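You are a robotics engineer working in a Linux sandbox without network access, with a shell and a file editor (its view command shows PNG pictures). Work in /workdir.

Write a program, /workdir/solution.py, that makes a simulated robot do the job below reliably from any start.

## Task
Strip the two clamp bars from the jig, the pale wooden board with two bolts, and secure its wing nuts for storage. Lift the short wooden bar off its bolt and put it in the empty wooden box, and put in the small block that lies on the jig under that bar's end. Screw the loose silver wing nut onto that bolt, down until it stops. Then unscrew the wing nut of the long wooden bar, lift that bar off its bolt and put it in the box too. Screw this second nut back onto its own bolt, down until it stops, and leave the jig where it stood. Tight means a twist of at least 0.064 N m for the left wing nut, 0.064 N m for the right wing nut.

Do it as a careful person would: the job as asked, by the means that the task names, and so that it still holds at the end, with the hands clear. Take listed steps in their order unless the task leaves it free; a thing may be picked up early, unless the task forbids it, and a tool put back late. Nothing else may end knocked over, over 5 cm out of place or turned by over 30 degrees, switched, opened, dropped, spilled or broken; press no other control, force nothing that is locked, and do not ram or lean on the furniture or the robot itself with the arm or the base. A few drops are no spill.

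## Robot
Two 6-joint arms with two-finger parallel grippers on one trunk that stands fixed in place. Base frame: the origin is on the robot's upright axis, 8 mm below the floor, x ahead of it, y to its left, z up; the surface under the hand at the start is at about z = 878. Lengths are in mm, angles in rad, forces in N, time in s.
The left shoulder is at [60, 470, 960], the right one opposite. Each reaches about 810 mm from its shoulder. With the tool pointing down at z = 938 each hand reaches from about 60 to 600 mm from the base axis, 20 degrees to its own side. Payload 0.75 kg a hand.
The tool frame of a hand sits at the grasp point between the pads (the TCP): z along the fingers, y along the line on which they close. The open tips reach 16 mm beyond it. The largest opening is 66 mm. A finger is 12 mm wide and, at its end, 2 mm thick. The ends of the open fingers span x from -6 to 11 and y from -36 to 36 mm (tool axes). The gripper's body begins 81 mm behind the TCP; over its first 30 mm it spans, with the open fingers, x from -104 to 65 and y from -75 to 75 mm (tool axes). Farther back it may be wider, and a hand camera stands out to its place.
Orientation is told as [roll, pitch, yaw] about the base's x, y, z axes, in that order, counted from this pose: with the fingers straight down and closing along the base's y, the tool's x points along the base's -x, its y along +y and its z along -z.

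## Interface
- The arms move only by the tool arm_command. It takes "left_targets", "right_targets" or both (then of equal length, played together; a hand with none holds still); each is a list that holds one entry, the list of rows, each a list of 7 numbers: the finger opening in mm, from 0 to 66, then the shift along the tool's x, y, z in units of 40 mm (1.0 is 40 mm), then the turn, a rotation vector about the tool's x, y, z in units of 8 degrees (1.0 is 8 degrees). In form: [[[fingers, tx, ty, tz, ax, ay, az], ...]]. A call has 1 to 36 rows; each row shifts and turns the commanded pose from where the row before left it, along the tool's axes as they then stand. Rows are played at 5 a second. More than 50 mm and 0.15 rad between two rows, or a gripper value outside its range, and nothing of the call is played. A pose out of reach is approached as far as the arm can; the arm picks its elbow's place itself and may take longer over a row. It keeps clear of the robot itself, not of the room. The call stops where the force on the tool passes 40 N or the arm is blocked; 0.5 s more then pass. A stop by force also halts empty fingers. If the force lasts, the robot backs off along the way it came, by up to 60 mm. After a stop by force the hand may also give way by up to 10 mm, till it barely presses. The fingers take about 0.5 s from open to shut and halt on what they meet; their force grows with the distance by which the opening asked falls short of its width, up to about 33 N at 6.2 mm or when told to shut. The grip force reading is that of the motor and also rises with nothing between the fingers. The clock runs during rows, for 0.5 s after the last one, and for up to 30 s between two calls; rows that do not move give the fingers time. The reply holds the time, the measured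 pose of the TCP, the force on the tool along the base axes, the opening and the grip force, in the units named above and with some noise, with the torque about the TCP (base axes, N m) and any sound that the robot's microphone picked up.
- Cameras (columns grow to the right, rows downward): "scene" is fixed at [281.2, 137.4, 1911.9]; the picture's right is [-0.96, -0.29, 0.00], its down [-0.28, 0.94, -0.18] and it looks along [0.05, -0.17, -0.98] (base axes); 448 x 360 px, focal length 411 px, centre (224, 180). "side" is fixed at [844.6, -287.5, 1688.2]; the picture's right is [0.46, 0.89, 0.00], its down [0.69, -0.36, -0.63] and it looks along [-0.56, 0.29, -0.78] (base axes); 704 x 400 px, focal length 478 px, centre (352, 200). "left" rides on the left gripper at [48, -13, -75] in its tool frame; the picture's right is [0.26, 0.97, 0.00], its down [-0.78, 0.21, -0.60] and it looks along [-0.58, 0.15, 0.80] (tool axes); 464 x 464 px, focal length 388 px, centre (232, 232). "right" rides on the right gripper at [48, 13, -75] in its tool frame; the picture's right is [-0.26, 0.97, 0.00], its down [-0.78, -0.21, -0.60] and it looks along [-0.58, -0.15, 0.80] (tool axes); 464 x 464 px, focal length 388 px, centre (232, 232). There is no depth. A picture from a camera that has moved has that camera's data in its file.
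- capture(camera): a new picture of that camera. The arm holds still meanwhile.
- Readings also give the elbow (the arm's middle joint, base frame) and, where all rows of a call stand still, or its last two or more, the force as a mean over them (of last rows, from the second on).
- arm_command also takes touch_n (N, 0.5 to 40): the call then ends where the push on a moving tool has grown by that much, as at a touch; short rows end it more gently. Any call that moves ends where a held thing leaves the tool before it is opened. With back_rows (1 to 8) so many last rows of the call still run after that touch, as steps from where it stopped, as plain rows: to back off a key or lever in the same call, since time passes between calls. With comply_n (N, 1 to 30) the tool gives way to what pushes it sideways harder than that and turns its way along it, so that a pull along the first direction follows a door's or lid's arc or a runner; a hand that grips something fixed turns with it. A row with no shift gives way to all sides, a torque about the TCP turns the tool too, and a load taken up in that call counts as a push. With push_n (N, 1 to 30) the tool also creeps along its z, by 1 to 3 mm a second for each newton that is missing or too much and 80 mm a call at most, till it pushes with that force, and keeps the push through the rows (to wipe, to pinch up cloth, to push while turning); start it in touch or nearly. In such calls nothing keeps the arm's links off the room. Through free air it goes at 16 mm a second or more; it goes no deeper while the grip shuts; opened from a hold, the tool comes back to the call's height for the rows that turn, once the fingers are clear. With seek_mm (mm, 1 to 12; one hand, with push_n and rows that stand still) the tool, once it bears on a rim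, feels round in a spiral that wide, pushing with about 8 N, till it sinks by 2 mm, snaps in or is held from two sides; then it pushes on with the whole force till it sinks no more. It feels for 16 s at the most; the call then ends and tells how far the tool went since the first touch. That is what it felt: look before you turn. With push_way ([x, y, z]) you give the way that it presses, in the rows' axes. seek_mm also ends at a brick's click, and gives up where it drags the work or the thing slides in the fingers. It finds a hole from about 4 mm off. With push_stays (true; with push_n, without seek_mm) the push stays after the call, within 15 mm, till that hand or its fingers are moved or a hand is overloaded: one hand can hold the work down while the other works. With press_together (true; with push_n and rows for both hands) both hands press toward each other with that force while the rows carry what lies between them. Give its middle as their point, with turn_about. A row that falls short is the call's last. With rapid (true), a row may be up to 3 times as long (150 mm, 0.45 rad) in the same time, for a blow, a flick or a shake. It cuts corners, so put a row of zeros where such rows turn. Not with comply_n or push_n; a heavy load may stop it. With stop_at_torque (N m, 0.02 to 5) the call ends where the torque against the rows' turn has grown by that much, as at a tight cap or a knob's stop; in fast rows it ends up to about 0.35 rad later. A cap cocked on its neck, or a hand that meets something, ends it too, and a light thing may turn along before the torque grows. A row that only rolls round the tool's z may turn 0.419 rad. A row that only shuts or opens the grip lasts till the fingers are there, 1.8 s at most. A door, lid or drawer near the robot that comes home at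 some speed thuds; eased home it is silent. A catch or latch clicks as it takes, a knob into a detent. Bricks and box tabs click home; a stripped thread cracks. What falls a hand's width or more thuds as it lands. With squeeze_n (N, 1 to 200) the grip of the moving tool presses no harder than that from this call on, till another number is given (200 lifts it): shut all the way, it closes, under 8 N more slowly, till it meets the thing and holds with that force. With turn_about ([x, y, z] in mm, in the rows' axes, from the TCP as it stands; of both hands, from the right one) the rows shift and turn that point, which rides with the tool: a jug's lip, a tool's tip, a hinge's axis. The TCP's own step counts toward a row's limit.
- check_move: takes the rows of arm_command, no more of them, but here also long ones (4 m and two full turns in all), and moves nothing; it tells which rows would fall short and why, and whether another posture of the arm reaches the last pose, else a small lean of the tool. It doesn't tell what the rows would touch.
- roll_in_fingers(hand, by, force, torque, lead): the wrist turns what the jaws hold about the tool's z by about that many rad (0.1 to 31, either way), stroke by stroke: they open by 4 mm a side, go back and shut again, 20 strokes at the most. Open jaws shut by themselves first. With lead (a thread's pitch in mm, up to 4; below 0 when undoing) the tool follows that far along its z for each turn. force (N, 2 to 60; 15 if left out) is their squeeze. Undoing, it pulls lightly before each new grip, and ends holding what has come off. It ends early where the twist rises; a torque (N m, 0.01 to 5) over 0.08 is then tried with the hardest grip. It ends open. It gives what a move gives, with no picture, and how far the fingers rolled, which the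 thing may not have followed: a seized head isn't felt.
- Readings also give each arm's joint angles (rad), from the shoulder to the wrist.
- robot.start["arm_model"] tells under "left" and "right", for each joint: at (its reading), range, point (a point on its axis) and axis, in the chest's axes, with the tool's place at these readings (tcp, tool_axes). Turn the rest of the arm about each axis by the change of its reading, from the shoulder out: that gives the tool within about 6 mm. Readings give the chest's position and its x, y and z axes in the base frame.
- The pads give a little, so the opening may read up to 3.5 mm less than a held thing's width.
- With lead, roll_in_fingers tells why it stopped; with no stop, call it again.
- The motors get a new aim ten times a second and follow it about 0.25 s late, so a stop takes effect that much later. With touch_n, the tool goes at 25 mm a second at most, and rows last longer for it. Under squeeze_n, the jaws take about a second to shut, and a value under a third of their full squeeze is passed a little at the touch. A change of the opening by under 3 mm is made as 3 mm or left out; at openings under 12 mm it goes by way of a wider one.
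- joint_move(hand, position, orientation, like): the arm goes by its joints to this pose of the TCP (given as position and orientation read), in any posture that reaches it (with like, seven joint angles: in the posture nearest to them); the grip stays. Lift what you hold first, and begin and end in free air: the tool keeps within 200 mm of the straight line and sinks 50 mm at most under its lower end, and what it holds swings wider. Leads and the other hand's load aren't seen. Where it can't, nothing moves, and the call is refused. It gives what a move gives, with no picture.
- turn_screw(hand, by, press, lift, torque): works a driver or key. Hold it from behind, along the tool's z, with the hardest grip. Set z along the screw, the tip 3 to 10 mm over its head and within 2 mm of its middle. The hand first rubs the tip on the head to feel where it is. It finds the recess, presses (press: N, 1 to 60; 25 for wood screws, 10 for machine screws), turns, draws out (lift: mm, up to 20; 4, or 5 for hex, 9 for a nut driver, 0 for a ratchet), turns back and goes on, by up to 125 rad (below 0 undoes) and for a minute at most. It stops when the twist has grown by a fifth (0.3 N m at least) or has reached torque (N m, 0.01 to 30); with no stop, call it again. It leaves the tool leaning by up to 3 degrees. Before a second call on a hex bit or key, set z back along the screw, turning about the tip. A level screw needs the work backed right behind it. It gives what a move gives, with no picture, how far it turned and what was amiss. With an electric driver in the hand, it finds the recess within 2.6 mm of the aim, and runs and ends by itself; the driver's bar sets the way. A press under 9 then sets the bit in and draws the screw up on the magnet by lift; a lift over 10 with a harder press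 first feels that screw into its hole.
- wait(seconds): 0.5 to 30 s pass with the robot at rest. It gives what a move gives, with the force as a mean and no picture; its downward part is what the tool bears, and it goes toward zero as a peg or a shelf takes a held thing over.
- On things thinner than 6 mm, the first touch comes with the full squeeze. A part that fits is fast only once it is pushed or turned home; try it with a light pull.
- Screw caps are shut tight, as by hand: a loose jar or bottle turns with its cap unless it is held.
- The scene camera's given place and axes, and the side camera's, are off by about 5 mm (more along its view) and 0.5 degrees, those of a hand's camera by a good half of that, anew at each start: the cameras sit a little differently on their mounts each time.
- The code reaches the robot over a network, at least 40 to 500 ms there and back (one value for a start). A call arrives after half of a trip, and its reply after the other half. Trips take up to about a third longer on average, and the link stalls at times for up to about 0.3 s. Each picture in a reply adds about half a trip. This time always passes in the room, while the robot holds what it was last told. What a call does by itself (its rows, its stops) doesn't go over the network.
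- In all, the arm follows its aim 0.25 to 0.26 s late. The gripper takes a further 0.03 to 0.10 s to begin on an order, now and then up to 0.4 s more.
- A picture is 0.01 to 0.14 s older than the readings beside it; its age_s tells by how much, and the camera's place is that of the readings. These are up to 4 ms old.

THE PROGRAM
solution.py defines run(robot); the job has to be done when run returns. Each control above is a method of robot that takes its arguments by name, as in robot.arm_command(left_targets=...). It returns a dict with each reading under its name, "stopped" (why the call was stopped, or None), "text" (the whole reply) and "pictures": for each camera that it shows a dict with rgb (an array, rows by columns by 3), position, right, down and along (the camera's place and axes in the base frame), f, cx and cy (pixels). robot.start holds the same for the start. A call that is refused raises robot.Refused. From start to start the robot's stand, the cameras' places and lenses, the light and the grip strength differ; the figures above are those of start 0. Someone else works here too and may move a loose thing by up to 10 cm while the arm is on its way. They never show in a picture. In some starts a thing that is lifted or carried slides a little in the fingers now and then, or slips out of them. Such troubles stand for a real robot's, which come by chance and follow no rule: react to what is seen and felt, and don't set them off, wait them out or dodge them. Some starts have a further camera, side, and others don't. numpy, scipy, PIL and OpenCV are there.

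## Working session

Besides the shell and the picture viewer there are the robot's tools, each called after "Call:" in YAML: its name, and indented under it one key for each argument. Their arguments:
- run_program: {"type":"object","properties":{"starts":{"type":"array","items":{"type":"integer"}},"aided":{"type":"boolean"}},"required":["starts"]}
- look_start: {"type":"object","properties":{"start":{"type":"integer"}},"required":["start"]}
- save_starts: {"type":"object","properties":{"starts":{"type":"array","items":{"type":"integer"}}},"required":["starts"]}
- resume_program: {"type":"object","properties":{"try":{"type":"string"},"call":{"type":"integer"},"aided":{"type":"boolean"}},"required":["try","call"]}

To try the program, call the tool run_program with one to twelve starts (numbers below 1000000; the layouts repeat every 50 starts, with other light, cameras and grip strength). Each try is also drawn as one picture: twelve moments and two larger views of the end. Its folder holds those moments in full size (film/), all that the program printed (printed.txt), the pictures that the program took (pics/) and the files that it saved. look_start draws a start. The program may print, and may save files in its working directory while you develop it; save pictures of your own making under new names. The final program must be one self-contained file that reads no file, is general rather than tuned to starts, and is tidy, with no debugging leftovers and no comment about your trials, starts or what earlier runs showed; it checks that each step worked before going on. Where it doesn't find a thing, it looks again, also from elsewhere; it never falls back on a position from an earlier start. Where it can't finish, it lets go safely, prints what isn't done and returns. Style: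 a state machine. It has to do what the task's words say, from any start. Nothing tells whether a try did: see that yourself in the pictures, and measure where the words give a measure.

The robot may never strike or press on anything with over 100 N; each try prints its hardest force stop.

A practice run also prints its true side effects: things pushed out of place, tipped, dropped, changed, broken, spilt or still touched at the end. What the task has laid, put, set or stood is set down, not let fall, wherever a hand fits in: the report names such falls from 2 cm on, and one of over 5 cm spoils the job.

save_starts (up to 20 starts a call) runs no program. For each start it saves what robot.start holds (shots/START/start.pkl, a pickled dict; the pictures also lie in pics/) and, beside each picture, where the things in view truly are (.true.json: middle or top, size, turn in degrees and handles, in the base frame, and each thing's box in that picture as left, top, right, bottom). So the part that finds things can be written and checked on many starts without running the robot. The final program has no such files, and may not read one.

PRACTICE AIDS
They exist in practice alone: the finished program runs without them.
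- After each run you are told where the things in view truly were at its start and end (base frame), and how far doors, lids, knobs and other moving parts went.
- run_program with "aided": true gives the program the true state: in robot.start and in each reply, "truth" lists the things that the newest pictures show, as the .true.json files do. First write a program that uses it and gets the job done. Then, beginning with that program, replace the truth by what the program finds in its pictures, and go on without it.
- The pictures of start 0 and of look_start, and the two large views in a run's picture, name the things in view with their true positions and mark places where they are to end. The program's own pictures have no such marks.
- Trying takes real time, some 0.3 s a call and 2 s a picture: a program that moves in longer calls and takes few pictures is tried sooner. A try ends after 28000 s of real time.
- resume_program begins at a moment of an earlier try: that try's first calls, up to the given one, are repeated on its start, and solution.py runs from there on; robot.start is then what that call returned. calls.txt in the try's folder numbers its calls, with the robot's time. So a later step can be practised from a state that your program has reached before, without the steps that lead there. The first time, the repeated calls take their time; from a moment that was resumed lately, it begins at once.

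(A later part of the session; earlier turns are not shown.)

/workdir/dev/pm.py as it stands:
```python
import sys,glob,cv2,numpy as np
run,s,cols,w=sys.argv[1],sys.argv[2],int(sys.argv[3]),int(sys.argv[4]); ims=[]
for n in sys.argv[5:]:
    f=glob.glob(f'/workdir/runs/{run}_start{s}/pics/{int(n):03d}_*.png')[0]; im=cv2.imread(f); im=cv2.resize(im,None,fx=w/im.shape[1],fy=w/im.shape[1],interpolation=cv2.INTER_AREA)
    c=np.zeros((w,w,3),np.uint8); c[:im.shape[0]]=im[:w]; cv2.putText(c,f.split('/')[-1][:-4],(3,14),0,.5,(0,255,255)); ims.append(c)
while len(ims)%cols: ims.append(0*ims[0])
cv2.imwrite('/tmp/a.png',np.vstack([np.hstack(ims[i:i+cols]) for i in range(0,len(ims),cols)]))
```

```bash
cd /workdir && cat src/a_geom.py src/b_shape.py src/e_bench.py | head -c 29000
```

```text
"""Strips the two clamp bars from the jig, puts them in the box, and screws both wing nuts down.

Things are found by laying their shapes on the edges of a picture. Arm moves a hand to true poses, Bench keeps
track of what lies where, Porter carries things, Turner works a nut along its bolt, and Job is the state machine.
"""

import copy
from collections import Counter
from enum import Enum
from itertools import cycle

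import cv2
import numpy as np
from scipy.ndimage import map_coordinates
from scipy.spatial import ConvexHull
from scipy.spatial.transform import Rotation

# ---------------------------------------------------------------- geometry
# Lengths are in mm and angles in rad. A pose is a 4 x 4 matrix.

UP = np.array([0.0, 0.0, 1.0])
SIDES = np.array([(1, 0), (-1, 0), (0, 1), (0, -1)])


def unit(vector):
    return vector / np.maximum(np.linalg.norm(vector, axis=-1, keepdims=True), 1e-12)


def wrap(angle, period=2 * np.pi):
    return (angle + period / 2) % period - period / 2


def turn(vector):
    return Rotation.from_rotvec(vector).as_matrix()


def turn_vector(rotation):
    return Rotation.from_matrix(rotation).as_rotvec()


def pose(place=(0, 0, 0), rotation=None):
    matrix = np.eye(4)
    matrix[:3, 3] = place
    if rotation is not None:
        matrix[:3, :3] = rotation
    return matrix


def flat_pose(x, y, z, yaw=0.0):
    return pose((x, y, z), turn(UP * yaw))


def inverse(matrix):
    return pose(-matrix[:3, :3].T @ matrix[:3, 3], matrix[:3, :3].T)


def apply(matrix, points):
    return np.asarray(points, float) @ np.swapaxes(matrix[..., :3, :3], -1, -2) + (
        matrix[:3, 3] if matrix.ndim == 2 else matrix[:, None, :3, 3])


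def raised(matrix, height):
    return pose(UP * height) @ matrix


def heading(matrix):
    return np.arctan2(matrix[1, 0], matrix[0, 0])


def nudged(matrix, steps):
    """The pose after a step (shift, turn about its origin) in base axes; steps may be a stack."""
    steps = np.asarray(steps, float)
    result = np.tile(matrix, steps.shape[:-1] + (1, 1))
    result[..., :3, :3] = turn(steps[..., 3:]) @ matrix[:3, :3]
    result[..., :3, 3] += steps[..., :3]
    return result


def gap(points, place, corners):
    """How near a set of points comes to the upright block round some corners that are given in a frame."""
    local = apply(inverse(place), points)
    return np.maximum(corners.min(0) - local, local - corners.max(0)).max(-1).min(-1)


def step_between(start, end):
    return np.r_[end[:3, 3] - start[:3, 3], turn_vector(end[:3, :3] @ start[:3, :3].T)]


# ---------------------------------------------------------------- shapes

class Solid:
    """A convex part of a thing, with the edges by which a camera can know it.

    brightness is +1 where the part is brighter than what lies around it, -1 where darker and
    0 where either may be. With rim only the edges of its top count.
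    """

    def __init__(self, corners, brightness=0, rim=False):
        self.corners = np.asarray(corners, float)
        self.brightness, self.rim = brightness, rim
        hull = ConvexHull(self.corners)
        self.planes = np.unique(hull.equations.round(6), axis=0)
        ends, normals = [], []
        for face, neighbours in enumerate(hull.neighbors):
            for corner, other in enumerate(neighbours):
                pair = hull.equations[[face, other], :3]
                wanted = not rim or pair[:, 2].max() > 0.9
                if wanted and other > face and pair[0] @ pair[1] < 0.9995:
                    ends.append(np.delete(hull.simplices[face], corner))
                    normals.append(pair[np.argsort(pair[:, 2])])
        self.ends = np.array(ends, int).reshape(-1, 2)
        self.normals = np.array(normals).reshape(-1, 2, 3)
        self.sharp = (self.normals[:, 0] * self.normals[:, 1]).sum(1) < 0.6

    def shifted(self, shift):
        return Solid(self.corners + shift, self.brightness, self.rim)

    def edges_seen(self, eye):
        facing = (self.normals * (eye - self.corners[self.ends[:, 0]])[:, None]).sum(2) > 0
        return np.flatnonzero((facing[:, 0] != facing[:, 1]) | (facing.all(1) & self.sharp))

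    def hides(self, points, eye):
        near = points @ self.planes[:, :3].T + self.planes[:, 3] + 0.05
        rate = (eye - points) @ self.planes[:, :3].T
        share = -near / np.where(abs(rate) < 1e-9, 1e-9, rate)
        enter = np.where(rate < 0, share, 0).max(1).clip(0)
        leave = np.where(rate >= 0, share, 1).min(1).clip(max=1)
        return enter < leave


class Strokes:
    """Edges that are given one by one: start, end, and the way out of the part that they bound."""

    def __init__(self, strokes, brightness):
        strokes = np.asarray(strokes, float)
        self.corners = strokes[:, :2].reshape(-1, 3)
        self.ends = np.arange(len(self.corners)).reshape(-1, 2)
        self.normals = strokes[:, 2:]
        self.brightness = brightness

    def edges_seen(self, eye):
        return range(len(self.ends))

    def hides(self, points, eye):
        return np.zeros(len(points), bool)


def cuboid(centre, size):
    signs = np.array([[x, y, z] for x in (-1, 1) for y in (-1, 1) for z in (-1, 1)])
    return np.asarray(centre, float) + signs * np.asarray(size) / 2


def lathed(profile, centre=(0, 0, 0), sides=20):
    angles = np.arange(sides) * 2 * np.pi / sides
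    return np.array([[radius * np.cos(a), radius * np.sin(a), z]
                     for radius, z in profile for a in angles]) + centre


def bore(radius, centre):
    ring = lathed([(radius, 0)], sides=12)
    return Strokes(np.stack([ring + centre, np.roll(ring, 1, 0) + centre, ring], 1), brightness=-1)


class Outline:
    """Points along the edges of a thing that can be seen from one place, in the thing's frame."""

    def __init__(self, solids, eye, spacing, others=()):
        rows = []
        for solid in solids:
            for edge in solid.edges_seen(eye):
                start, end = solid.corners[solid.ends[edge]]
                span = np.linalg.norm(np.cross(end - start, unit(eye - start)))
                count = max(1, round(span / spacing))
                for share in (np.arange(count) + 0.5) / count:
                    rows.append([*(start + share * (end - start)), *unit(end - start),
                                 *solid.normals[edge, 0], solid.brightness, min(1, span / spacing)])
        rows = np.array(rows).reshape(-1, 11)
        for solid in solids:
            rows = rows[~solid.hides(rows[:, :3], eye)]
        for relation, other in others:
            for solid in other:
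                rows = rows[~solid.hides(apply(relation, rows[:, :3]), apply(relation, eye))]
        self.points, self.tangents, outward = rows[:, :3], rows[:, 3:6], rows[:, 6:9]
        self.tangents *= np.sign((np.cross(self.tangents, outward) * (self.points - eye)).sum(1))[:, None]
        self.brightness, self.weights = rows[:, 9], rows[:, 10]


# The jig's frame lies in the middle of the board's top: x away from the robot, y to its left.
# The board rests on its near edge and on a runner, so it slopes.
BOARD_SIZE = np.array([185.0, 356.0, 9.0])
BOARD_ON_TABLE = pose((0, 0, 16.8), turn([0, -np.radians(4.6), 0]))
BOLTS = {"left": np.array([-4.6, -34.7, 0.0]), "right": np.array([-18.0, -132.8, 0.0])}
BOLT_HEIGHT, PITCH = 54.9, 1.27
THREAD_TOP, THREAD_END = 54.0, 27.5     # the heights between which a nut runs
BOARD = Solid(cuboid((0, 0, -BOARD_SIZE[2] / 2), BOARD_SIZE), brightness=1, rim=True)
BOARD_EDGES = [cuboid(np.r_[side * BOARD_SIZE[:2], -BOARD_SIZE[2]] / 2, np.where(np.r_[side, 0] == 0, BOARD_SIZE, 4))
               for side in SIDES]
BOLT_SHAPES = {side: Solid(lathed([(3.17, 0), (3.17, BOLT_HEIGHT - 0.9), (2.3, BOLT_HEIGHT)], foot))
               for side, foot in BOLTS.items()}
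SHANK = [Solid(lathed([(3.17, -40), (3.17, -0.9), (2.3, 0)]))]       # the upper part of a bolt, from its top
JIG_SHAPE = [BOARD, *BOLT_SHAPES.values()]
JIG_FROM_BOLT = {side: [part.shifted(-foot - UP * BOLT_HEIGHT) for part in JIG_SHAPE] for side, foot in BOLTS.items()}

# The frames of the loose things lie in the middle of their undersides.
BOX_SIZE, BOX_WALL, BOX_FLOOR = np.array([140.0, 240.0, 60.0]), 7.0, 5.0
BOX_SHAPE = [Solid(cuboid(np.r_[side * (BOX_SIZE[:2] - BOX_WALL) / 2, BOX_SIZE[2] / 2],
                          np.where(np.r_[side, 0] == 0, BOX_SIZE, BOX_WALL)), brightness=1, rim=True)
             for side in SIDES]
SHORT_BAR_SIZE = np.array([104.8, 27.0, 12.0])
LONG_BAR_SIZE = np.array([171.5, 27.0, 12.0])
BLOCK_SIZE = np.array([36.0, 21.0, 14.0])
NUT_SIZE, NUT_HUB = np.array([29.4, 17.4, 16.0]), 12.0
WING = [(6.1, 1.5), (10.4, 4.1), (14.7, 11.4), (14.4, 14.5), (13.3, 15.9), (10.0, 14.9), (4.8, 8.6)]
NUT_SHAPE = [Solid(lathed([(8.7, 0.6), (8.7, 1.4)]), rim=True), Solid(lathed([(6.5, 1.4), (4.55, 8.5)]))] + [
    Solid([(side * radius, y, z) for radius, z in WING for y in (-1.0, 1.0)]) for side in (-1, 1)]
NUT_BORE = bore(3.1, (0, 0, 8.5))
TOPPLED = pose((0, -8.0, 8.3), turn([-np.radians(118), 0, 0]))      # a nut that rests on its rim and its wings
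PERCHED = pose((-8.3, 0, 7.3), turn([0, np.radians(61), 0]))        # one that rests on its rim and one wing
NUT_FACES = [(NUT_SIZE, NUT_SHAPE + [NUT_BORE])] + [
    (np.array(size), [Solid(apply(lie, part.corners)) for part in NUT_SHAPE])
    for size, lie in (((29.4, 22.0, 16.0), TOPPLED), ((24.0, 17.4, 27.0), PERCHED))]


def slab_faces(size, drilled=False):
    """The size and shape of a slab as it lies flat, and as it stands on its edge. A hole counts threefold."""
    faces = [(sides, [Solid(cuboid((0, 0, sides[2] / 2), sides))]) for sides in (size, size[[0, 2, 1]])]
    if drilled:
        faces[0][1].extend([bore(3.75, UP * size[2])] * 3)
    return faces


# The gripper, in the tool's frame.
FINGERTIP = 16.0
FROM_FINGERTIP = pose((-3, 0, -FINGERTIP))      # the tool's frame, from the middle of the shut fingertips
TURNING_HAND = 110.0                            # how far from its axis the gripper's body reaches


def finger_edges(opening):
    strokes = []
    for side in (-1, 1):
        back, front, outer = (np.array([x, side * (opening / 2 + y), FINGERTIP])
                              for x, y in ((-1.7, 0.05), (8.0, 0.0), (8.05, 2.35)))
        inner_way, outer_way = np.array([-0.364, side * 0.101, -1]), np.array([0.204, side * 0.429, -1])
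        strokes += [(back + (1.4, 0, 0), front - (1.4, 0, 0), (0, -side, 0)),
                    (back + 1.5 * inner_way, back + 45 * inner_way, (0, -side, 0)),
                    (outer + 1.5 * outer_way, outer + 22 * outer_way, (1, side, 1))]
    return [Strokes(strokes, brightness=-1)]


def finger_bodies(opening):
    blade = [(-2.7, -1, 17), (9, -1, 17), (9, 3.4, 17), (-28, 5.5, -55), (24, 5.5, -55), (24, 34, -55), (-28, 34, -55)]
    root = [(14, 10, -8), (28, 4, -40), (30, 40, -30), (0, 40, -30)]
    return [(np.array(part) + (0, opening / 2, 0)) * (1, side, 1) for side in (-1, 1) for part in (blade, root)]


def hand_points(opening):
    """Points on the fingers and on the front of the gripper's body, to judge its clearance by."""
    fingers = [(x, side * (opening / 2 + y), FINGERTIP - back) for back in (0, 6, 13, 21, 30, 40, 50, 62)
               for x in np.linspace(-1.7 - 0.364 * back, 8 + 0.204 * back, 2 + back // 18)
               for y in (0.1 * back, 2.35 + 0.43 * back) for side in (-1, 1)]
    rail = [(x, y, -76) for x in (-30, 30) for y in range(-80, 81, 20)]
    ends = [(x, y, -68) for x in (-110, -92, -74, 52, 70) for y in (-27, -9, 9, 27)]
    return np.array(fingers + rail + ends, float)


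def camera_mount(side):
    mirror = 1 if side == "right" else -1
    axes = np.array([[-0.2565 * mirror, 0.9665, 0], [-0.7757, -0.205 * mirror, -0.5968],
                     [-0.577, -0.1535 * mirror, 0.802]]).T
    return pose((48, 13 * mirror, -75), Rotation.from_matrix(axes).as_matrix())


# ---------------------------------------------------------------- what lies where

TABLE_LIP = 45.0        # how far before the board a thing can still lie on the table


def shows_hole(picture, solids, bar):
    hole = Fit(picture, solids[1:2], bar, doubt_about(bar, (3, 0.5, 0.1), np.full(3, 1e-3)), 0.05)
    return hole.search((3, 2, 1), 200).polish().merit > 0.35


def is_bar(fit, on_edge):
    """Straight edges are common, so a bar has to show its hole, or else to fit very well."""
    if on_edge:
        return fit.merit > 0.38 and fit.support > 0.7
    return shows_hole(fit.picture, fit.solids, fit.pose)


def fit_shank(picture, top, shift, slant, others):
    """Fits a bolt by itself, near a guess of where its top is."""
    doubt = doubt_about(top, (shift, shift, 1.5), (slant, slant, 1e-3))
    return Fit(picture, SHANK, top, doubt, 0.05, others, spacing=3).search((8, 5, 3, 2, 1), 600).polish()


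def shows_bolt(fit):
    """Whether a fit of the jig has its bolt on one in the picture, unless that is hidden."""
    shank = fit_shank(fit.picture, fit.pose, 0.6, 1e-3, fit.others)
    return shank.merit > 0.1 * shank.seen or shank.seen * shank.length < 10


class Thing:
    """A loose part, and what is known of where it is."""

    def __init__(self, name, faces, home_bolt=None):
        self.name, self.faces, self.home_bolt = name, faces, home_bolt
        self.is_nut = faces is NUT_FACES
        self.is_bar = bool(home_bolt) and not self.is_nut
        self.contrast = 0.05 if self.is_nut else 0.02
        self.pose = None
        self.bolt = None            # the bolt that it is on
        self.held = None            # its pose in the tool's frame while a hand holds it
        self.missing = False        # whether it has to be looked for
        self.misses = 0             # how many times in a row a hand has failed to take it or to set it down
        self.lay(0)

    def lay(self, face):
        """Takes it to rest on this one of its faces."""
        self.face, (self.size, self.solids) = face, self.faces[face]
        self.corners = cuboid((0, 0, self.size[2] / 2), self.size)
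        spans = [np.linspace(-length / 2, length / 2, int(length / 9) + 2) for length in self.size[:2]]
        self.underside = np.array([(x, y, 0) for x in spans[0] for y in spans[1]])

    @property
    def middle(self):
        return apply(self.pose, UP * self.size[2] / 2)


class Bench:
    """The table, the jig, the box and the parts, as the pictures have shown them."""

    def __init__(self):
        self.table = self.home = self.jig = self.box = None
        self.box_from_above = None      # the box's pose as the scene camera has it
        self.short_bar = Thing("short bar", slab_faces(SHORT_BAR_SIZE, drilled=True), "right")
        self.long_bar = Thing("long bar", slab_faces(LONG_BAR_SIZE, drilled=True), "left")
        self.block = Thing("block", slab_faces(BLOCK_SIZE))
        self.nuts = {side: Thing(side + " wing nut", NUT_FACES, side) for side in BOLTS}
        self.things = [self.short_bar, self.long_bar, self.block, *self.nuts.values()]

    def bolt(self, side, height=0.0):
        return self.jig @ pose(BOLTS[side] + UP * height)

    def height(self, thing):
        return apply(inverse(self.jig), thing.pose[:3, 3])[2]

    def inset(self, points):
        """How far points lie within the board's edge."""
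        return (BOARD_SIZE[:2] / 2 - abs(apply(inverse(self.jig), points))[..., :2]).min(-1)

    def over_board(self, points, margin=0.0):
        return self.inset(points) > margin

    def inland(self, points):
        """How far points lie beyond where the board's near edge was at first. Short of that the table may end."""
        return apply(inverse(self.home), points)[..., 0] + BOARD_SIZE[0] / 2

    def box_inset(self, points):
        return (BOX_SIZE[:2] / 2 - abs(apply(inverse(self.box), points))[..., :2]).min(-1)

    def over_box(self, points):
        return self.box_inset(points) > 0

    def lying(self, but=None):
        return [thing for thing in self.things if thing is not but and thing.pose is not None and thing.held is None]

    def screens(self, but=None):
        """The parts that may hide something from a camera."""
        return [(thing.pose, thing.solids) for thing in self.things if thing is not but and thing.pose is not None]

    def alone(self, picture, thing):
        """The picture with all other parts masked."""
        return picture.without([apply(other.pose, other.corners) for other in self.lying(thing)])

    def uncluttered(self, picture, thing):
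        """The picture with all that is known masked, but for one part."""
        return picture.without([*apply(self.jig, BOARD_EDGES), *(apply(*body) for body in self.obstacles(thing))])

    def ground(self, points):
        """The height of the table, the board or the box's floor under points."""
        normal, origin = self.jig[:3, 2], self.jig[:3, 3]
        board = origin[2] - (points[..., :2] - origin[:2]) @ normal[:2] / normal[2]
        level = np.where(self.over_board(points, -3), board, self.table[2, 3])
        return level if self.box is None else np.where(self.over_box(points), self.box[2, 3] + BOX_FLOOR, level)

    def headroom(self, points):
        return (points[..., 2] - self.ground(points)).min(-1)

    def bodies(self, but):
        """The frames and corners of the box's walls and of the parts that lie about."""
        return ([(thing.pose, thing.corners) for thing in self.lying(but)]
                + [(self.box, wall.corners) for wall in BOX_SHAPE if self.box is not None])

    def obstacles(self, but):
        return [(self.jig, bolt.corners) for bolt in BOLT_SHAPES.values()] + self.bodies(but)

    def room(self, points, but=None):
        """How near a set of points comes to the bolts, the box's walls and the parts that lie about."""
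        return np.min([gap(points, *body) for body in self.obstacles(but)], axis=0)

    def relief(self, points, but):
        """The height of whatever is uppermost under points, the bolts aside."""
        level = self.ground(points)
        for place, corners in self.bodies(but):
            local = apply(inverse(place), np.dstack([points[..., :2], level]))
            inside = (abs(local - corners.mean(0)) < np.ptp(corners, axis=0) / 2 + 1)[..., :2].all(-1)
            level = np.where(inside, np.maximum(level, apply(place, corners)[:, 2].max()), level)
        return level

    def resting(self, thing, places, yaw):
        """The poses of a thing that lies at each of these places, propped up by whatever is under an end of it."""
        along = np.array([np.cos(yaw), np.sin(yaw), 0])
        levers = np.arange(1 if thing.is_nut else thing.size[0] / 2 - 3, 0, -8.0)
        ahead, behind = (self.relief(places[:, None] + way * levers[:, None] * along, thing) for way in (1, -1))
        slopes = (ahead[:, :, None] - behind[:, None]) / (levers[:, None] + levers)
        heights = (ahead[:, :, None] - slopes * levers[:, None]).reshape(len(places), -1)
        slopes = np.take_along_axis(slopes.reshape(heights.shape), heights.argmax(1)[:, None], 1)
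        length = unit(along + slopes * UP)
        width = unit(np.cross(np.where(self.over_board(places)[:, None], self.jig[:3, 2], UP), length))
        poses = np.tile(np.eye(4), (len(places), 1, 1))
        poses[:, :3] = np.dstack([length, width, np.cross(length, width), np.c_[places[:, :2], heights.max(1)]])
        return poses

    def on_table(self, jig):
        """The jig's pose with the height and slope at which it rests."""
        return flat_pose(jig[0, 3], jig[1, 3], self.table[2, 3], heading(jig)) @ BOARD_ON_TABLE

    def place_jig(self, jig):
        for thing in self.lying():
            if self.over_board(thing.pose[:3, 3]) and not self.over_box(thing.middle):
                thing.pose = jig @ inverse(self.jig) @ thing.pose
        self.jig = jig

    def find_board(self, picture, table_height):
        """Looks for the board anywhere before the robot."""
        candidates = grid(pose((0, 0, table_height)), np.arange(220, 720, 12.0), np.arange(-200, 420, 12.0),
                          np.arange(-0.63, 0.64, 0.07), base=BOARD_ON_TABLE)
        fits = sweep(picture, [BOARD], candidates, (8, 8, 8), (0.01, 0.01, 0.04), 0.08, 3, keep=3)
        return fits[0].pose if fits and fits[0].merit > 0.3 else None

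    def see_jig(self, picture, side, reach=0.0, through=None, steady=False):
        """Finds the jig near where it was, or with one bolt through a point. Unless steady it may have swung round."""
        top = self.on_table(self.jig) @ pose(BOLTS[side] + UP * BOLT_HEIGHT)
        if through is not None:
            top = top @ pose(apply(inverse(top), through) * (1, 1, 0))
        steps, fits = np.arange(-reach, reach + 0.1, 3.0), []
        for swing, enough in (0.3, 0.6), (0.45 if steady else 1.8, 0.42 if reach < 10 else 0.55):
            candidates = grid(pose(top[:3, 3]), steps, steps, np.arange(-swing, swing + 0.01, 0.03),
                              base=pose(rotation=top[:3, :3]))
            fits += sweep(picture, JIG_FROM_BOLT[side], candidates, (1.5, 1.5, 0.7), (0.003, 0.003, 0.02), 0.05, 3,
                          self.screens(), keep=3 if swing < 1 else 5)
            fits.sort(key=lambda fit: 0.003 * min(np.linalg.norm((fit.pose - top)[:3, 3]), 8) - fit.merit)
            best = next(filter(shows_bolt, fits), None)
            if best and best.support > enough:
                self.place_jig(best.pose @ pose(-BOLTS[side] - UP * BOLT_HEIGHT))
                return True
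        return False

    def fit_jig(self, picture, side, top):
        """Fits the jig, which may hang from a nut, near a guess of where the top of a bolt is."""
        return Fit(picture, JIG_FROM_BOLT[side], top, doubt_about(top, (2, 2, 6), (0.02, 0.02, 0.03)), 0.05,
                   self.screens()).search().polish()

    def see_nut_on_bolt(self, picture, nut, doubt=1.0, braced=False):
        """Finds a nut whose height is known within the doubt, and with it the jig, which cannot turn if braced."""
        side, height, steps = nut.bolt, self.height(nut), np.arange(-9, 9.1, 1.5)
        bolt = BOLT_SHAPES[side]
        candidates = grid(self.bolt(side, height), steps, steps, np.arange(0, np.pi, 0.15))
        fits = sweep(picture, NUT_SHAPE + [bolt.shifted(-BOLTS[side] - UP * height)], candidates, (1.2, 1.2, doubt),
                     (0.005, 0.005, 0.08), nut.contrast, 3, keep=2, spacing=3)
        if not fits:
            return False
        if not self.see_jig(picture, side, through=fits[0].pose[:3, 3], steady=braced):
            if not braced or fits[0].merit < 0.3:
                return False
            self.place_jig(self.jig @ pose(apply(inverse(self.bolt(side)), fits[0].pose[:3, 3]) * (1, 1, 0)))
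        return self.see_nut_along(picture, nut, np.arange(-2 * doubt, 2 * doubt + 0.1, 1.0) + height)

    def see_nut_along(self, picture, nut, heights, steps=(0.0,)):
        """Finds how high a nut is on its bolt, and how it is turned. The bolt may be off by any of the steps."""
        candidates = grid(self.bolt(nut.bolt), steps, steps, np.arange(0, np.pi, 0.12), heights)
        fits = sweep(picture, NUT_SHAPE, candidates, (0.4, 0.4, 1.0), (0.004, 0.004, 0.07), nut.contrast, 2,
                     [(self.jig, [BOLT_SHAPES[nut.bolt]])], keep=4, spacing=3)
        best = max(fits, key=lambda fit: fit.merit * fit.length, default=None)
        if best is None or best.merit < 0.25:
            return False
        nut.pose = best.pose
        return True

    def find_box(self, picture):
        """Looks for the box anywhere around the jig."""
        candidates = grid(self.table, np.arange(-150, 250, 10.0), np.arange(-520, 520, 10.0),
                          np.arange(-1.57, 1.57, 0.07))
        candidates = [poses[~self.over_board(poses[:, :3, 3], -50)] for poses in candidates]
        fits = sweep(picture, BOX_SHAPE, candidates, (6, 6, 4), (0.005, 0.005, 0.04), 0.06, 3, keep=4)
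        return [fit.pose for fit in fits]

    def box_near(self, picture, guess, reach):
        steps, twist = np.arange(-reach, reach + 0.1, 5.0), min(0.006 * reach, 0.7)
        candidates = grid(flat_pose(*guess[:2, 3], self.table[2, 3], heading(guess)), steps, steps,
                          np.arange(-twist, twist + 0.01, 0.04))
        return sweep(picture, BOX_SHAPE, candidates, (3, 3, 3), (0.01, 0.01, 0.025), 0.06, 5, keep=5)

    def place_box(self, box):
        for thing in self.lying():
            if self.box is not None and self.over_box(thing.middle):
                thing.pose = box @ inverse(self.box) @ thing.pose
        self.box = box

    def see_box(self, picture, guess, reach, support=0.45):
        """Finds the box within reach of a guess."""
        fits = self.box_near(picture, guess, reach)
        if not fits or fits[0].support < support or fits[0].seen < 0.3:
            return False
        self.place_box(fits[0].pose)
        return True

    def box_moved(self, overview):
        """Follows the box in a picture of the scene camera. Tells whether it has moved."""
        before, after = (self.box_near(overview, self.box_from_above, reach) for reach in (0, 110))
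        if not before or not after or after[0].merit < max(before[0].merit + 0.06, 0.2):
            return False
        step = step_between(self.box_from_above, after[0].pose) * (1, 1, 0, 0, 0, 1)
        self.box_from_above = after[0].pose
        self.place_box(nudged(self.box, step))
        return True

    def in_box(self, thing):
        corners = apply(thing.pose, thing.corners)
        return self.over_box(corners).all() and corners[:, 2].max() < self.box[2, 3] + BOX_SIZE[2]

    def accept(self, thing, fits, support=0.45):
        """Takes the first of these fits for the thing, if it is good enough."""
        if not fits:
            return False
        fit = fits[0]
        if fit.seen < 0.4 or fit.support < support or fit.merit < (0.27 * fit.seen if thing.is_nut else 0.15):
            return False
        thing.pose = fit.pose
        if thing.bolt and thing.is_bar:
            along = apply(inverse(thing.pose), self.bolt(thing.bolt, self.height(thing))[:3, 3])[0]
            thing.pose = thing.pose @ pose((along - np.clip(along, -2, 2), 0, 0))
        return True

    def see_bar_along(self, picture, bar, heights):
        """Finds a bar with its bolt through its hole, turned any way. Unless it lies on the board it may be cocked."""
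        foot, cocked = self.bolt(bar.bolt), 1.0 if max(heights) > 0 else 0.2
        fits = sweep(self.alone(picture, bar), bar.solids, grid(foot, [0], [0], np.arange(0, np.pi, 0.03), heights),
                     (2, 1, 2 * cocked), (0.04 * cocked, 0.06 * cocked, 0.02), bar.contrast, 3,
                     [(self.jig, JIG_SHAPE[1:])])
        return self.accept(bar, [fit for fit in fits if abs(apply(inverse(fit.pose), foot[:3, 3])[1]) < 5])

    def see_on_bolt(self, picture, thing):
        """Finds a nut or a bar on its bolt, first where it would rest and then anywhere along it."""
        thing.bolt = thing.home_bolt
        thing.lay(0)
        if thing.is_nut:
            heights = np.arange(THREAD_END - 4, THREAD_TOP + 2, 1.0)
            found = any(self.see_nut_along(picture, thing, heights, steps) for steps in ([0], np.arange(-5, 5.1, 1.0)))
        else:
            tops = BLOCK_SIZE[2] * (thing is self.short_bar), BOLT_HEIGHT - thing.size[2]
            found = any(self.see_bar_along(picture, thing, np.arange(0, top + 2, 5.0)) for top in tops)
        if not found:
            thing.bolt = None
        return found

    def see_again(self, picture, thing, reach=10, support=0.45):
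        """Finds a thing close to where it was last seen."""
        steps = np.arange(-reach, reach + 0.1, 2.0)
        candidates = grid(pose(thing.pose[:3, 3]), steps, steps, np.arange(-0.2, 0.21, 0.04),
                          base=pose(rotation=thing.pose[:3, :3]))
        fits = sweep(self.alone(picture, thing), thing.solids, candidates, (1.5, 1.5, 1.0), (0.015, 0.015, 0.03),
                     thing.contrast, 3, [(self.jig, JIG_SHAPE[1:])], keep=3, spacing=3)
        return self.accept(thing, fits, support - 0.1 * (thing.is_nut and thing.face))

    def still_lies(self, picture, thing, reach):
        """Finds a thing that is about to be taken. Only its hole tells whether a loose bar has slid lengthwise."""
        if not self.see_again(picture, thing, reach):
            return False
        may_slide = thing.is_bar and not thing.bolt and not thing.face
        return not may_slide or shows_hole(self.alone(picture, thing), thing.solids, thing.pose)

    def confirm(self, picture, thing):
        """Checks a find in a second picture. The block has no hole to be known by, so it has to fit better."""
        return self.see_again(self.uncluttered(picture, thing), thing, support=0.67 if thing is self.block else 0.45)

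    def see_lying(self, picture, thing, centre):
        """Finds a thing that lies anywhere around a place, on any of its faces."""
        step = 3.0
```

```bash
cd /workdir && python3 dev/pm.py 050 810 5 300 833 836 839 841 847 857 859 863 874 877 888 890 892 896 905 && cp /tmp/a.png /tmp/b.png; python3 dev/pm.py 050 810 4 380 966 1013 1039 1086 1111 1113 1118 1158; tail -22 src/e_bench.py; cat src/d_arm.py
```

```text
        places = grid(pose(centre), *[np.arange(-120, 120.1, step)] * 2, [0])[0][:, :3, 3]
        places = places[self.inland(places) > -TABLE_LIP]
        picture, found = self.uncluttered(picture, thing), []
        for face, (size, solids) in enumerate(thing.faces):
            yaws = np.arange(0, 2 * np.pi if thing.is_nut and face else np.pi, min(0.2, 8 / size[0]))
            fits = sweep(picture, solids, [self.resting(thing, places, yaw) for yaw in yaws], (2.5, 2.5, 1.5),
                         (0.015, 0.015, min(0.1, 4 / size[0])), thing.contrast, 3, keep=8, spacing=3)
            found += [(fit.merit - 0.04 * bool(face), face, fit) for fit in fits
                      if not thing.is_bar or is_bar(fit, face)]
        _, face, fit = max(found, key=lambda entry: entry[0], default=(0, 0, None))
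        thing.lay(face)
        return bool(found) and self.accept(thing, [fit])

    def see_held(self, picture, thing, tool):
        """Finds how a thing sits in the hand."""
        guess = tool @ thing.held
        doubt = doubt_about(guess, (2.5, 0.5, 2.5), (0.02, 0.08, 0.04), tool @ pose(UP * 10))
        fit = Fit(picture, thing.solids, guess, doubt, thing.contrast, spacing=3).search().polish()
        if fit.support < 0.4:
            return False
        thing.pose, thing.held = fit.pose, inverse(tool) @ fit.pose
        return True

# ---------------------------------------------------------------- arms

JOINTS = [0, 1, 3, 4, 5, 6]
TOOL_DOWN = np.diag([-1.0, 1.0, -1.0])
WRIST = np.array([0.0, 0.0, -200.0])        # the wrist's centre in the tool's frame
EASY_REACH, FULL_REACH = 580.0, 597.0       # from the shoulder to the wrist's centre
ROLL_LIMIT = 2.9
OPEN, FULL_SQUEEZE = 66.0, 200.0
ROW_SHIFT, ROW_TURN, ROWS_PER_CALL = 40.0, np.radians(8), 36
FRICTION = np.array([0.002, 0.019, 0.005, 0, 0, 0])     # how far a joint's aim must lead it before it moves


class Setback(Exception):
    """A step did not work out; the state machine decides how to go on."""


class Missing(Setback):
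    """A thing is not where it was thought to be, and has to be looked for."""

    def __init__(self, thing, message):
        super().__init__(message)
        self.thing = thing


class Chain:
    """The kinematics of one arm."""

    def __init__(self, model, chest):
        self.rest = np.array(model["at"])[JOINTS]
        self.points = np.array(model["point"])[JOINTS] + chest
        self.axes = unit(np.array(model["axis"])[JOINTS])
        self.tool = pose(np.array(model["tcp"]) + chest,
                         Rotation.from_matrix(np.array(model["tool_axes"]).T).as_matrix())

    def forward(self, joints):
        """The tool's pose, and how it moves with each joint."""
        link, points, axes = np.eye(4), [], []
        for point, axis, rotation in zip(self.points, self.axes, turn(self.axes * (joints - self.rest)[:, None])):
            points.append(apply(link, point))
            axes.append(link[:3, :3] @ axis)
            link = link @ pose(point - rotation @ point, rotation)
        tool = link @ self.tool
        return tool, np.vstack([np.cross(axes, tool[:3, 3] - points).T, np.transpose(axes)])

    def solve(self, target, joints):
        """The joint angles near the given ones that bring the tool closest to the target."""
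        joints = np.array(joints, float)
        for _ in range(40):
            tool, slopes = self.forward(joints)
            change = np.linalg.solve(slopes, step_between(tool, target))
            joints += change * min(1.0, 0.3 / max(abs(change).max(), 1e-9))
            joints[2] = max(joints[2], 0.3)
            if abs(change).max() < 1e-5:
                break
        return joints


class Arm:
    """Moves one hand to true poses, in spite of its readings' errors and its joints' friction."""

    def __init__(self, robot, side):
        start = robot.start
        self.robot, self.side = robot, side
        self.mirror = 1 if side == "left" else -1
        self.chain = Chain(start["arm_model"][side], np.array(start["chest position"]))
        self.read(start)
        self.forget_errors()
        self.aim_axes = self.reading[:3, :3]
        self.slack = np.zeros(6)            # where each joint's aim stands within its friction, -1 to 1
        self.asked_opening = OPEN
        self.told_mount = inverse(self.reading) @ Picture(start["pictures"][side]).camera
        self.mount = camera_mount(side)
        self.mount_spread = np.diag([3.0, 3.0, 3.0, 0.004, 0.004, 0.004]) ** 2

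    def forget_errors(self):
        """Takes the errors of the six joint readings, and of the arm's place, as unknown."""
        self.errors = np.zeros(9)
        spread = np.diag(np.r_[np.radians([1.5, 1.0, 1.0, 3.5, 3.0, 2.5]), 10, 10, 10]) ** 2
        tip = np.c_[self.chain.forward(self.joints)[1][:3], np.zeros((3, 3))]
        self.error_spread = np.linalg.inv(np.linalg.inv(spread) + tip.T @ tip / 8.0 ** 2)

    def read(self, reply):
        self.reading = pose(reply[self.side + "_position"],
                            Rotation.from_euler("xyz", reply[self.side + "_orientation"]).as_matrix() @ TOOL_DOWN)
        self.joints = self.chain.solve(self.reading, np.array(reply[self.side + "_joint angles"])[JOINTS])
        self.twist = np.array(reply[self.side + "_moment"]) @ self.reading[:3, 2]
        self.opening = reply[self.side + "_opening"]
        self.reply = reply

    def tool_at(self, joints):
        return pose(self.errors[6:]) @ self.chain.forward(joints + self.errors[:6])[0]

    @property
    def tool(self):
        return self.tool_at(self.joints)

    @property
    def shoulder(self):
        return self.chain.points[1] + self.errors[6:]

    @property
    def spin(self):
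        """How far the last joint has turned the tool clockwise."""
        return -self.mirror * self.joints[5]

    @property
    def downward(self):
        """The way down, in the tool's axes."""
        return (-self.reading[2, :3]).tolist()

    def stretch(self, tools):
        return np.linalg.norm(tools[..., :3, 3] + tools[..., :3, :3] @ WRIST - self.shoulder, axis=-1)

    def outward(self, point):
        return unit((point - self.shoulder) * (1, 1, 0))

    def roll_for(self, tools):
        """About where the last joint stands for these poses of the tool."""
        outward = self.outward(tools[..., :3, 3] + tools[..., :3, :3] @ WRIST)
        across = np.cross(UP, outward)
        angle = np.arctan2(-(tools[..., :3, 0] * across).sum(-1), (tools[..., :3, 1] * across).sum(-1))
        return wrap(self.mirror * angle - self.errors[5])

    def reaches(self, tools, rise):
        """Whether the arm takes these poses with ease, and can rise from them."""
        inward = -(tools[..., :3, 2] * self.outward(tools[..., :3, 3])).sum(-1)
        return ((self.stretch(raised(tools, rise)) < EASY_REACH + 5) & (inward < 0.5)
                & (abs(self.roll_for(tools)) < ROLL_LIMIT - 0.5))

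    def joints_for(self, target):
        outward = self.outward(apply(target, WRIST))
        guess = np.array([-self.mirror * np.arctan2(outward[1], outward[0]), 0.4, 1.1, 0, 1.5, self.roll_for(target)])
        joints = self.chain.solve(pose(-self.errors[6:]) @ target, guess + self.errors[:6]) - self.errors[:6]
        joints[5] = np.clip(wrap(joints[5]), -ROLL_LIMIT, ROLL_LIMIT)
        return joints

    def upright(self, point, spin=0.0, axis=UP):
        """The tool's pose at a point, pointing against an axis, with about this spin."""
        across = unit(np.cross(axis, self.outward(point)))
        level = pose(point, np.column_stack([np.cross(axis, across), across, -axis]))
        return level @ flat_pose(0, 0, 0, spin - self.mirror * self.errors[5])

    def leaned(self, tool, pivot=None, reach=EASY_REACH):
        """The pose, leaned toward the shoulder about a point by as much as the arm's reach asks."""
        pivot = tool[:3, 3] if pivot is None else pivot
        axis = np.cross(self.outward(pivot), UP)
        for angle in np.radians(np.arange(0, 60, 0.5)):
            result = pose(pivot, turn(axis * angle)) @ pose(-pivot) @ tool
            if self.stretch(result) <= reach:
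                break
        return result

    def send(self, rows, **options):
        """Plays rows of (opening, shift, turn), in mm and rad. Tells why they were stopped, if they were."""
        for first in range(0, len(rows), ROWS_PER_CALL):
            part = np.array(rows[first:first + ROWS_PER_CALL], float)
            scaled = part / np.r_[1, [ROW_SHIFT] * 3, [ROW_TURN] * 3]
            self.read(self.robot.arm_command(**{self.side + "_targets": [scaled.tolist()]}, **options))
            self.asked_opening = part[-1, 0]
            for row in part:
                self.aim_axes = self.aim_axes @ turn(row[4:])
            if self.reply["stopped"] or "out of reach" in self.reply["text"]:
                self.aim_axes = self.reading[:3, :3]
                self.slack[:] = 0
                return self.reply["stopped"] or "out of reach"
        return None

    def follow(self, path, opening=None, rest=1, **options):
        """Leads the joints along a path, each ahead by its friction."""
        opening = self.asked_opening if opening is None else opening
        start, slack, last, aims = self.joints, self.slack.copy(), self.joints, []
        for joints in path:
            wanted = np.where(abs(joints - last) > 1e-4, np.sign(joints - last), slack)
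            if abs(wanted - slack)[1] > 0.5:
                aims.append(last + (wanted - self.slack) * FRICTION)
            slack, last = wanted, joints
            aims.append(joints + (slack - self.slack) * FRICTION)
        lag = self.aim_axes @ self.reading[:3, :3].T
        rows, before = [], self.chain.forward(start)[0]
        for aim in aims:
            step = step_between(before, self.chain.forward(aim)[0])
            parts = int(max(np.linalg.norm(step[:3]) / ROW_SHIFT, np.linalg.norm(step[3:]) / ROW_TURN)) + 1
            for part in [step / parts] * parts:
                rows.append([opening, *(part[:3] @ lag @ before[:3, :3]), *(part[3:] @ before[:3, :3])])
                before = nudged(before, part)
        stopped = self.send(rows + [[opening] + [0] * 6] * rest, **options)
        if not stopped:
            moved = self.joints - start
            stuck = self.slack + (aims[-1] - self.joints) / np.maximum(FRICTION, 1e-3)
            self.slack = np.where(abs(moved) > 0.02, slack, np.clip(stuck, -1, 1))
        return stopped

    def path(self, start, goal, pace, rate=0.12):
        """Joint angles that take the wrist along a straight line, by at most pace mm and rate rad a step."""
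        before, after = (self.chain.forward(joints)[0] for joints in (start, goal))
        first, last = apply(before, WRIST), apply(after, WRIST)
        swing = abs(goal - start)
        shift = max(np.linalg.norm(last - first), np.linalg.norm((after - before)[:3, 3]))
        angle = np.hypot(swing[5] + swing[0], 1.2 * np.linalg.norm((after - before)[:3, 2]))
        count = int(max(shift / pace, angle / rate)) + 1
        path = []
        for share in np.arange(1, count + 1) / count:
            joints = start + share * (goal - start)
            tool = self.chain.forward(joints)[0]
            tool[:3, 3] += first + share * (last - first) - apply(tool, WRIST)
            path.append(self.chain.solve(tool, joints))
        return path

    def move(self, target, opening=None, pace=35.0, **options):
        """Goes straight to a true pose."""
        return self.follow(self.path(self.joints, self.joints_for(target), pace), opening, **options)

    def lower(self, target, sideways=0.8):
        """Comes down the last stretch to a pose, and corrects what the fingertips are still off by."""
        for _ in range(3):
            if self.move(target, pace=8.0) or (self.tool - target)[2, 3] < 1.5:
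                break
        self.ease()
        tip = apply(target, UP * FINGERTIP)
        for _ in range(2):
            if np.hypot(*apply(inverse(self.tool), tip)[:2]) > sideways:
                self.trim(tip, FINGERTIP)

    def ease(self):
        """Takes back most of the lead that the shoulder's aim has, so that the hand does not creep on."""
        change = np.zeros(6)
        change[1] = -0.6 * self.slack[1] * FRICTION[1]
        step = inverse(self.chain.forward(self.joints)[0]) @ self.chain.forward(self.joints + change)[0]
        self.send([[self.asked_opening, *step[:3, 3], *turn_vector(step[:3, :3])]])
        self.slack[1] *= 0.4

    def settle(self, target, sideways, lengthways, tries):
        """Corrects the tool's pose until it is within these distances of the target."""
        for _ in range(tries):
            miss = step_between(self.tool, target)
            local = miss[:3] @ target[:3, :3]
            if np.hypot(*local[:2]) < sideways and abs(local[2]) < lengthways and np.linalg.norm(miss[3:]) < 0.03:
                return
            if np.linalg.norm(miss[:3]) > 8 or np.linalg.norm(miss[3:]) > 0.022:
                stopped = self.move(target, pace=15.0)
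            else:
                weights, free, change = np.array([1, 1, 1, 40, 40, 100.0]), [0, 2, 3, 4, 5], np.zeros(6)
                slopes = self.chain.forward(self.joints + self.errors[:6])[1][:, free]
                change[free] = np.linalg.lstsq(slopes * weights[:, None], miss * weights, rcond=None)[0]
                stopped = self.follow([self.joints + change])
            if stopped:
                return

    def trim(self, point, reach):
        """Brings the tool's axis onto a point that lies this far beyond the TCP, by the joints that do not stick."""
        tool = self.tool
        slopes = self.chain.forward(self.joints + self.errors[:6])[1][:, [0, 3, 4]]
        shifts = tool[:3, :2].T @ (slopes[:3] + np.cross(slopes[3:].T, tool[:3, 2] * reach).T)
        miss = apply(inverse(tool), point)[:2]
        change = np.zeros(6)
        change[[0, 3, 4]] = np.linalg.lstsq(np.vstack([shifts, 30 * slopes[3:]]), np.r_[miss, 0, 0, 0], rcond=None)[0]
        self.follow([self.joints + change], rest=0)

    def dip_row(self, depth, opening):
        """A row that moves the aim along the tool's axis by the elbow alone, which sticks less than the shoulder."""
        tool, slopes = self.chain.forward(self.joints)
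        change = np.zeros(6)
        change[2:] = np.linalg.solve(np.vstack([tool[:3, 2] @ slopes[:3, 2:], slopes[3:, 2:]]), [depth, 0, 0, 0])
        return [opening, *(tool[:3, :3].T @ slopes[:3] @ change), 0, 0, 0]

    def roll_rows(self, angle, opening, advance=0.0, rate=0.41):
        """Rows that turn the tool about its own axis; above 0 is clockwise as seen from behind it."""
        count = int(abs(angle) / rate) + 1
        return [[opening, 0, 0, advance / count, 0, 0, angle / count]] * count

    def grip(self, opening):
        self.send([[opening] + [0] * 6] * 2, squeeze_n=FULL_SQUEEZE)

    def look(self):
        """A picture from this hand, with the camera at its true pose and the fingers masked."""
        picture = Picture(self.robot.capture(camera=self.side)["pictures"][self.side])
        self.reading = picture.camera @ inverse(self.told_mount)
        self.joints = self.chain.solve(self.reading, self.joints)
        return self.place_camera(picture)

    def place_camera(self, picture):
        picture.camera = self.tool @ self.mount
        picture.covered[:] = 0
        for body in finger_bodies(self.opening):
            picture.cover(apply(self.tool, body))
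        return picture

    def calibrate_mount(self, picture):
        """Finds how the camera sits on the hand, from the fingers that it shows."""
        picture.covered[:] = 0
        tool = self.tool
        lever = doubt_about(tool, np.ones(3), np.ones(3), pose(picture.camera[:3, 3], tool[:3, :3]))
        fit = Fit(picture, finger_edges(self.opening), tool, lever @ np.linalg.cholesky(self.mount_spread), 0.04)
        fit.search((5, 3, 2, 1), 600).polish()
        if fit.support > 0.5:
            self.mount = inverse(fit.pose) @ picture.camera
            spread = np.linalg.solve(lever, np.linalg.solve(lever, fit.spread).T)
            self.mount_spread = spread + np.diag([0.2, 0.2, 0.2, 5e-4, 5e-4, 5e-4]) ** 2
        self.place_camera(picture)
        return fit.support > 0.5

    def calibrate_joints(self, picture, solids, landmark):
        """Finds the errors of the joint readings, from a thing whose pose is taken as known."""
        def effect():
            lever = doubt_about(landmark, np.ones(3), np.ones(3), pose(self.tool[:3, 3]))
            return -lever @ np.c_[self.chain.forward(self.joints + self.errors[:6])[1], np.eye(6)[:, :3]]

        noise = np.diag([1.0, 1.0, 1.0, 0.003, 0.003, 0.004]) ** 2
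        doubt = np.linalg.cholesky(effect() @ self.error_spread @ effect().T + 4 * noise)
        best = Fit(picture, solids, landmark, doubt, 0.08)
        for share in 1.0, 1.0, 0.5, 0.25:
            fit = Fit(picture, solids, best.pose, share * doubt, 0.08).search((12, 8, 5, 3, 2, 1), 2000)
            best = max(best, fit.polish((5, 3, 2, 1.5)), key=lambda fit: fit.merit)
        fit = Fit(picture, solids, best.pose, doubt, 0.08).polish()
        if fit.support < 0.5 or fit.seen < 0.3:
            return False
        seen, prior = inverse(picture.camera) @ fit.pose, self.errors
        for _ in range(3):
            slopes = effect()
            expected = slopes @ self.error_spread @ slopes.T + noise + fit.spread
            gain = self.error_spread @ slopes.T @ np.linalg.inv(expected)
            miss = step_between(landmark, self.tool @ self.mount @ seen)
            self.errors = prior + gain @ (miss + slopes @ (self.errors - prior))
        self.error_spread = self.error_spread - gain @ slopes @ self.error_spread
        self.place_camera(picture)
        return True

    def facing(self, point, distance, axes):
        """A pose with about these axes, from which the camera has a point in the clear part of its picture."""
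        sight = apply(self.mount, distance * unit(np.array([0.0, -0.28, 1.0])))
        return self.leaned(pose(point, axes) @ pose(-sight), point)

    def view_pose(self, point, distance, bearing=None):
        """A pose for looking down at a point, along a bearing or else away from the shoulder."""
        if bearing is None:
            return self.facing(point, distance, self.upright(point)[:3, :3])
        ahead = TOOL_DOWN @ self.mount[:3, 2]
        return self.facing(point, distance, turn(UP * (bearing - np.arctan2(ahead[1], ahead[0]))) @ TOOL_DOWN)

    @property
    def parked(self):
        return self.upright(self.shoulder + (220, -self.mirror * 110, 150))
```

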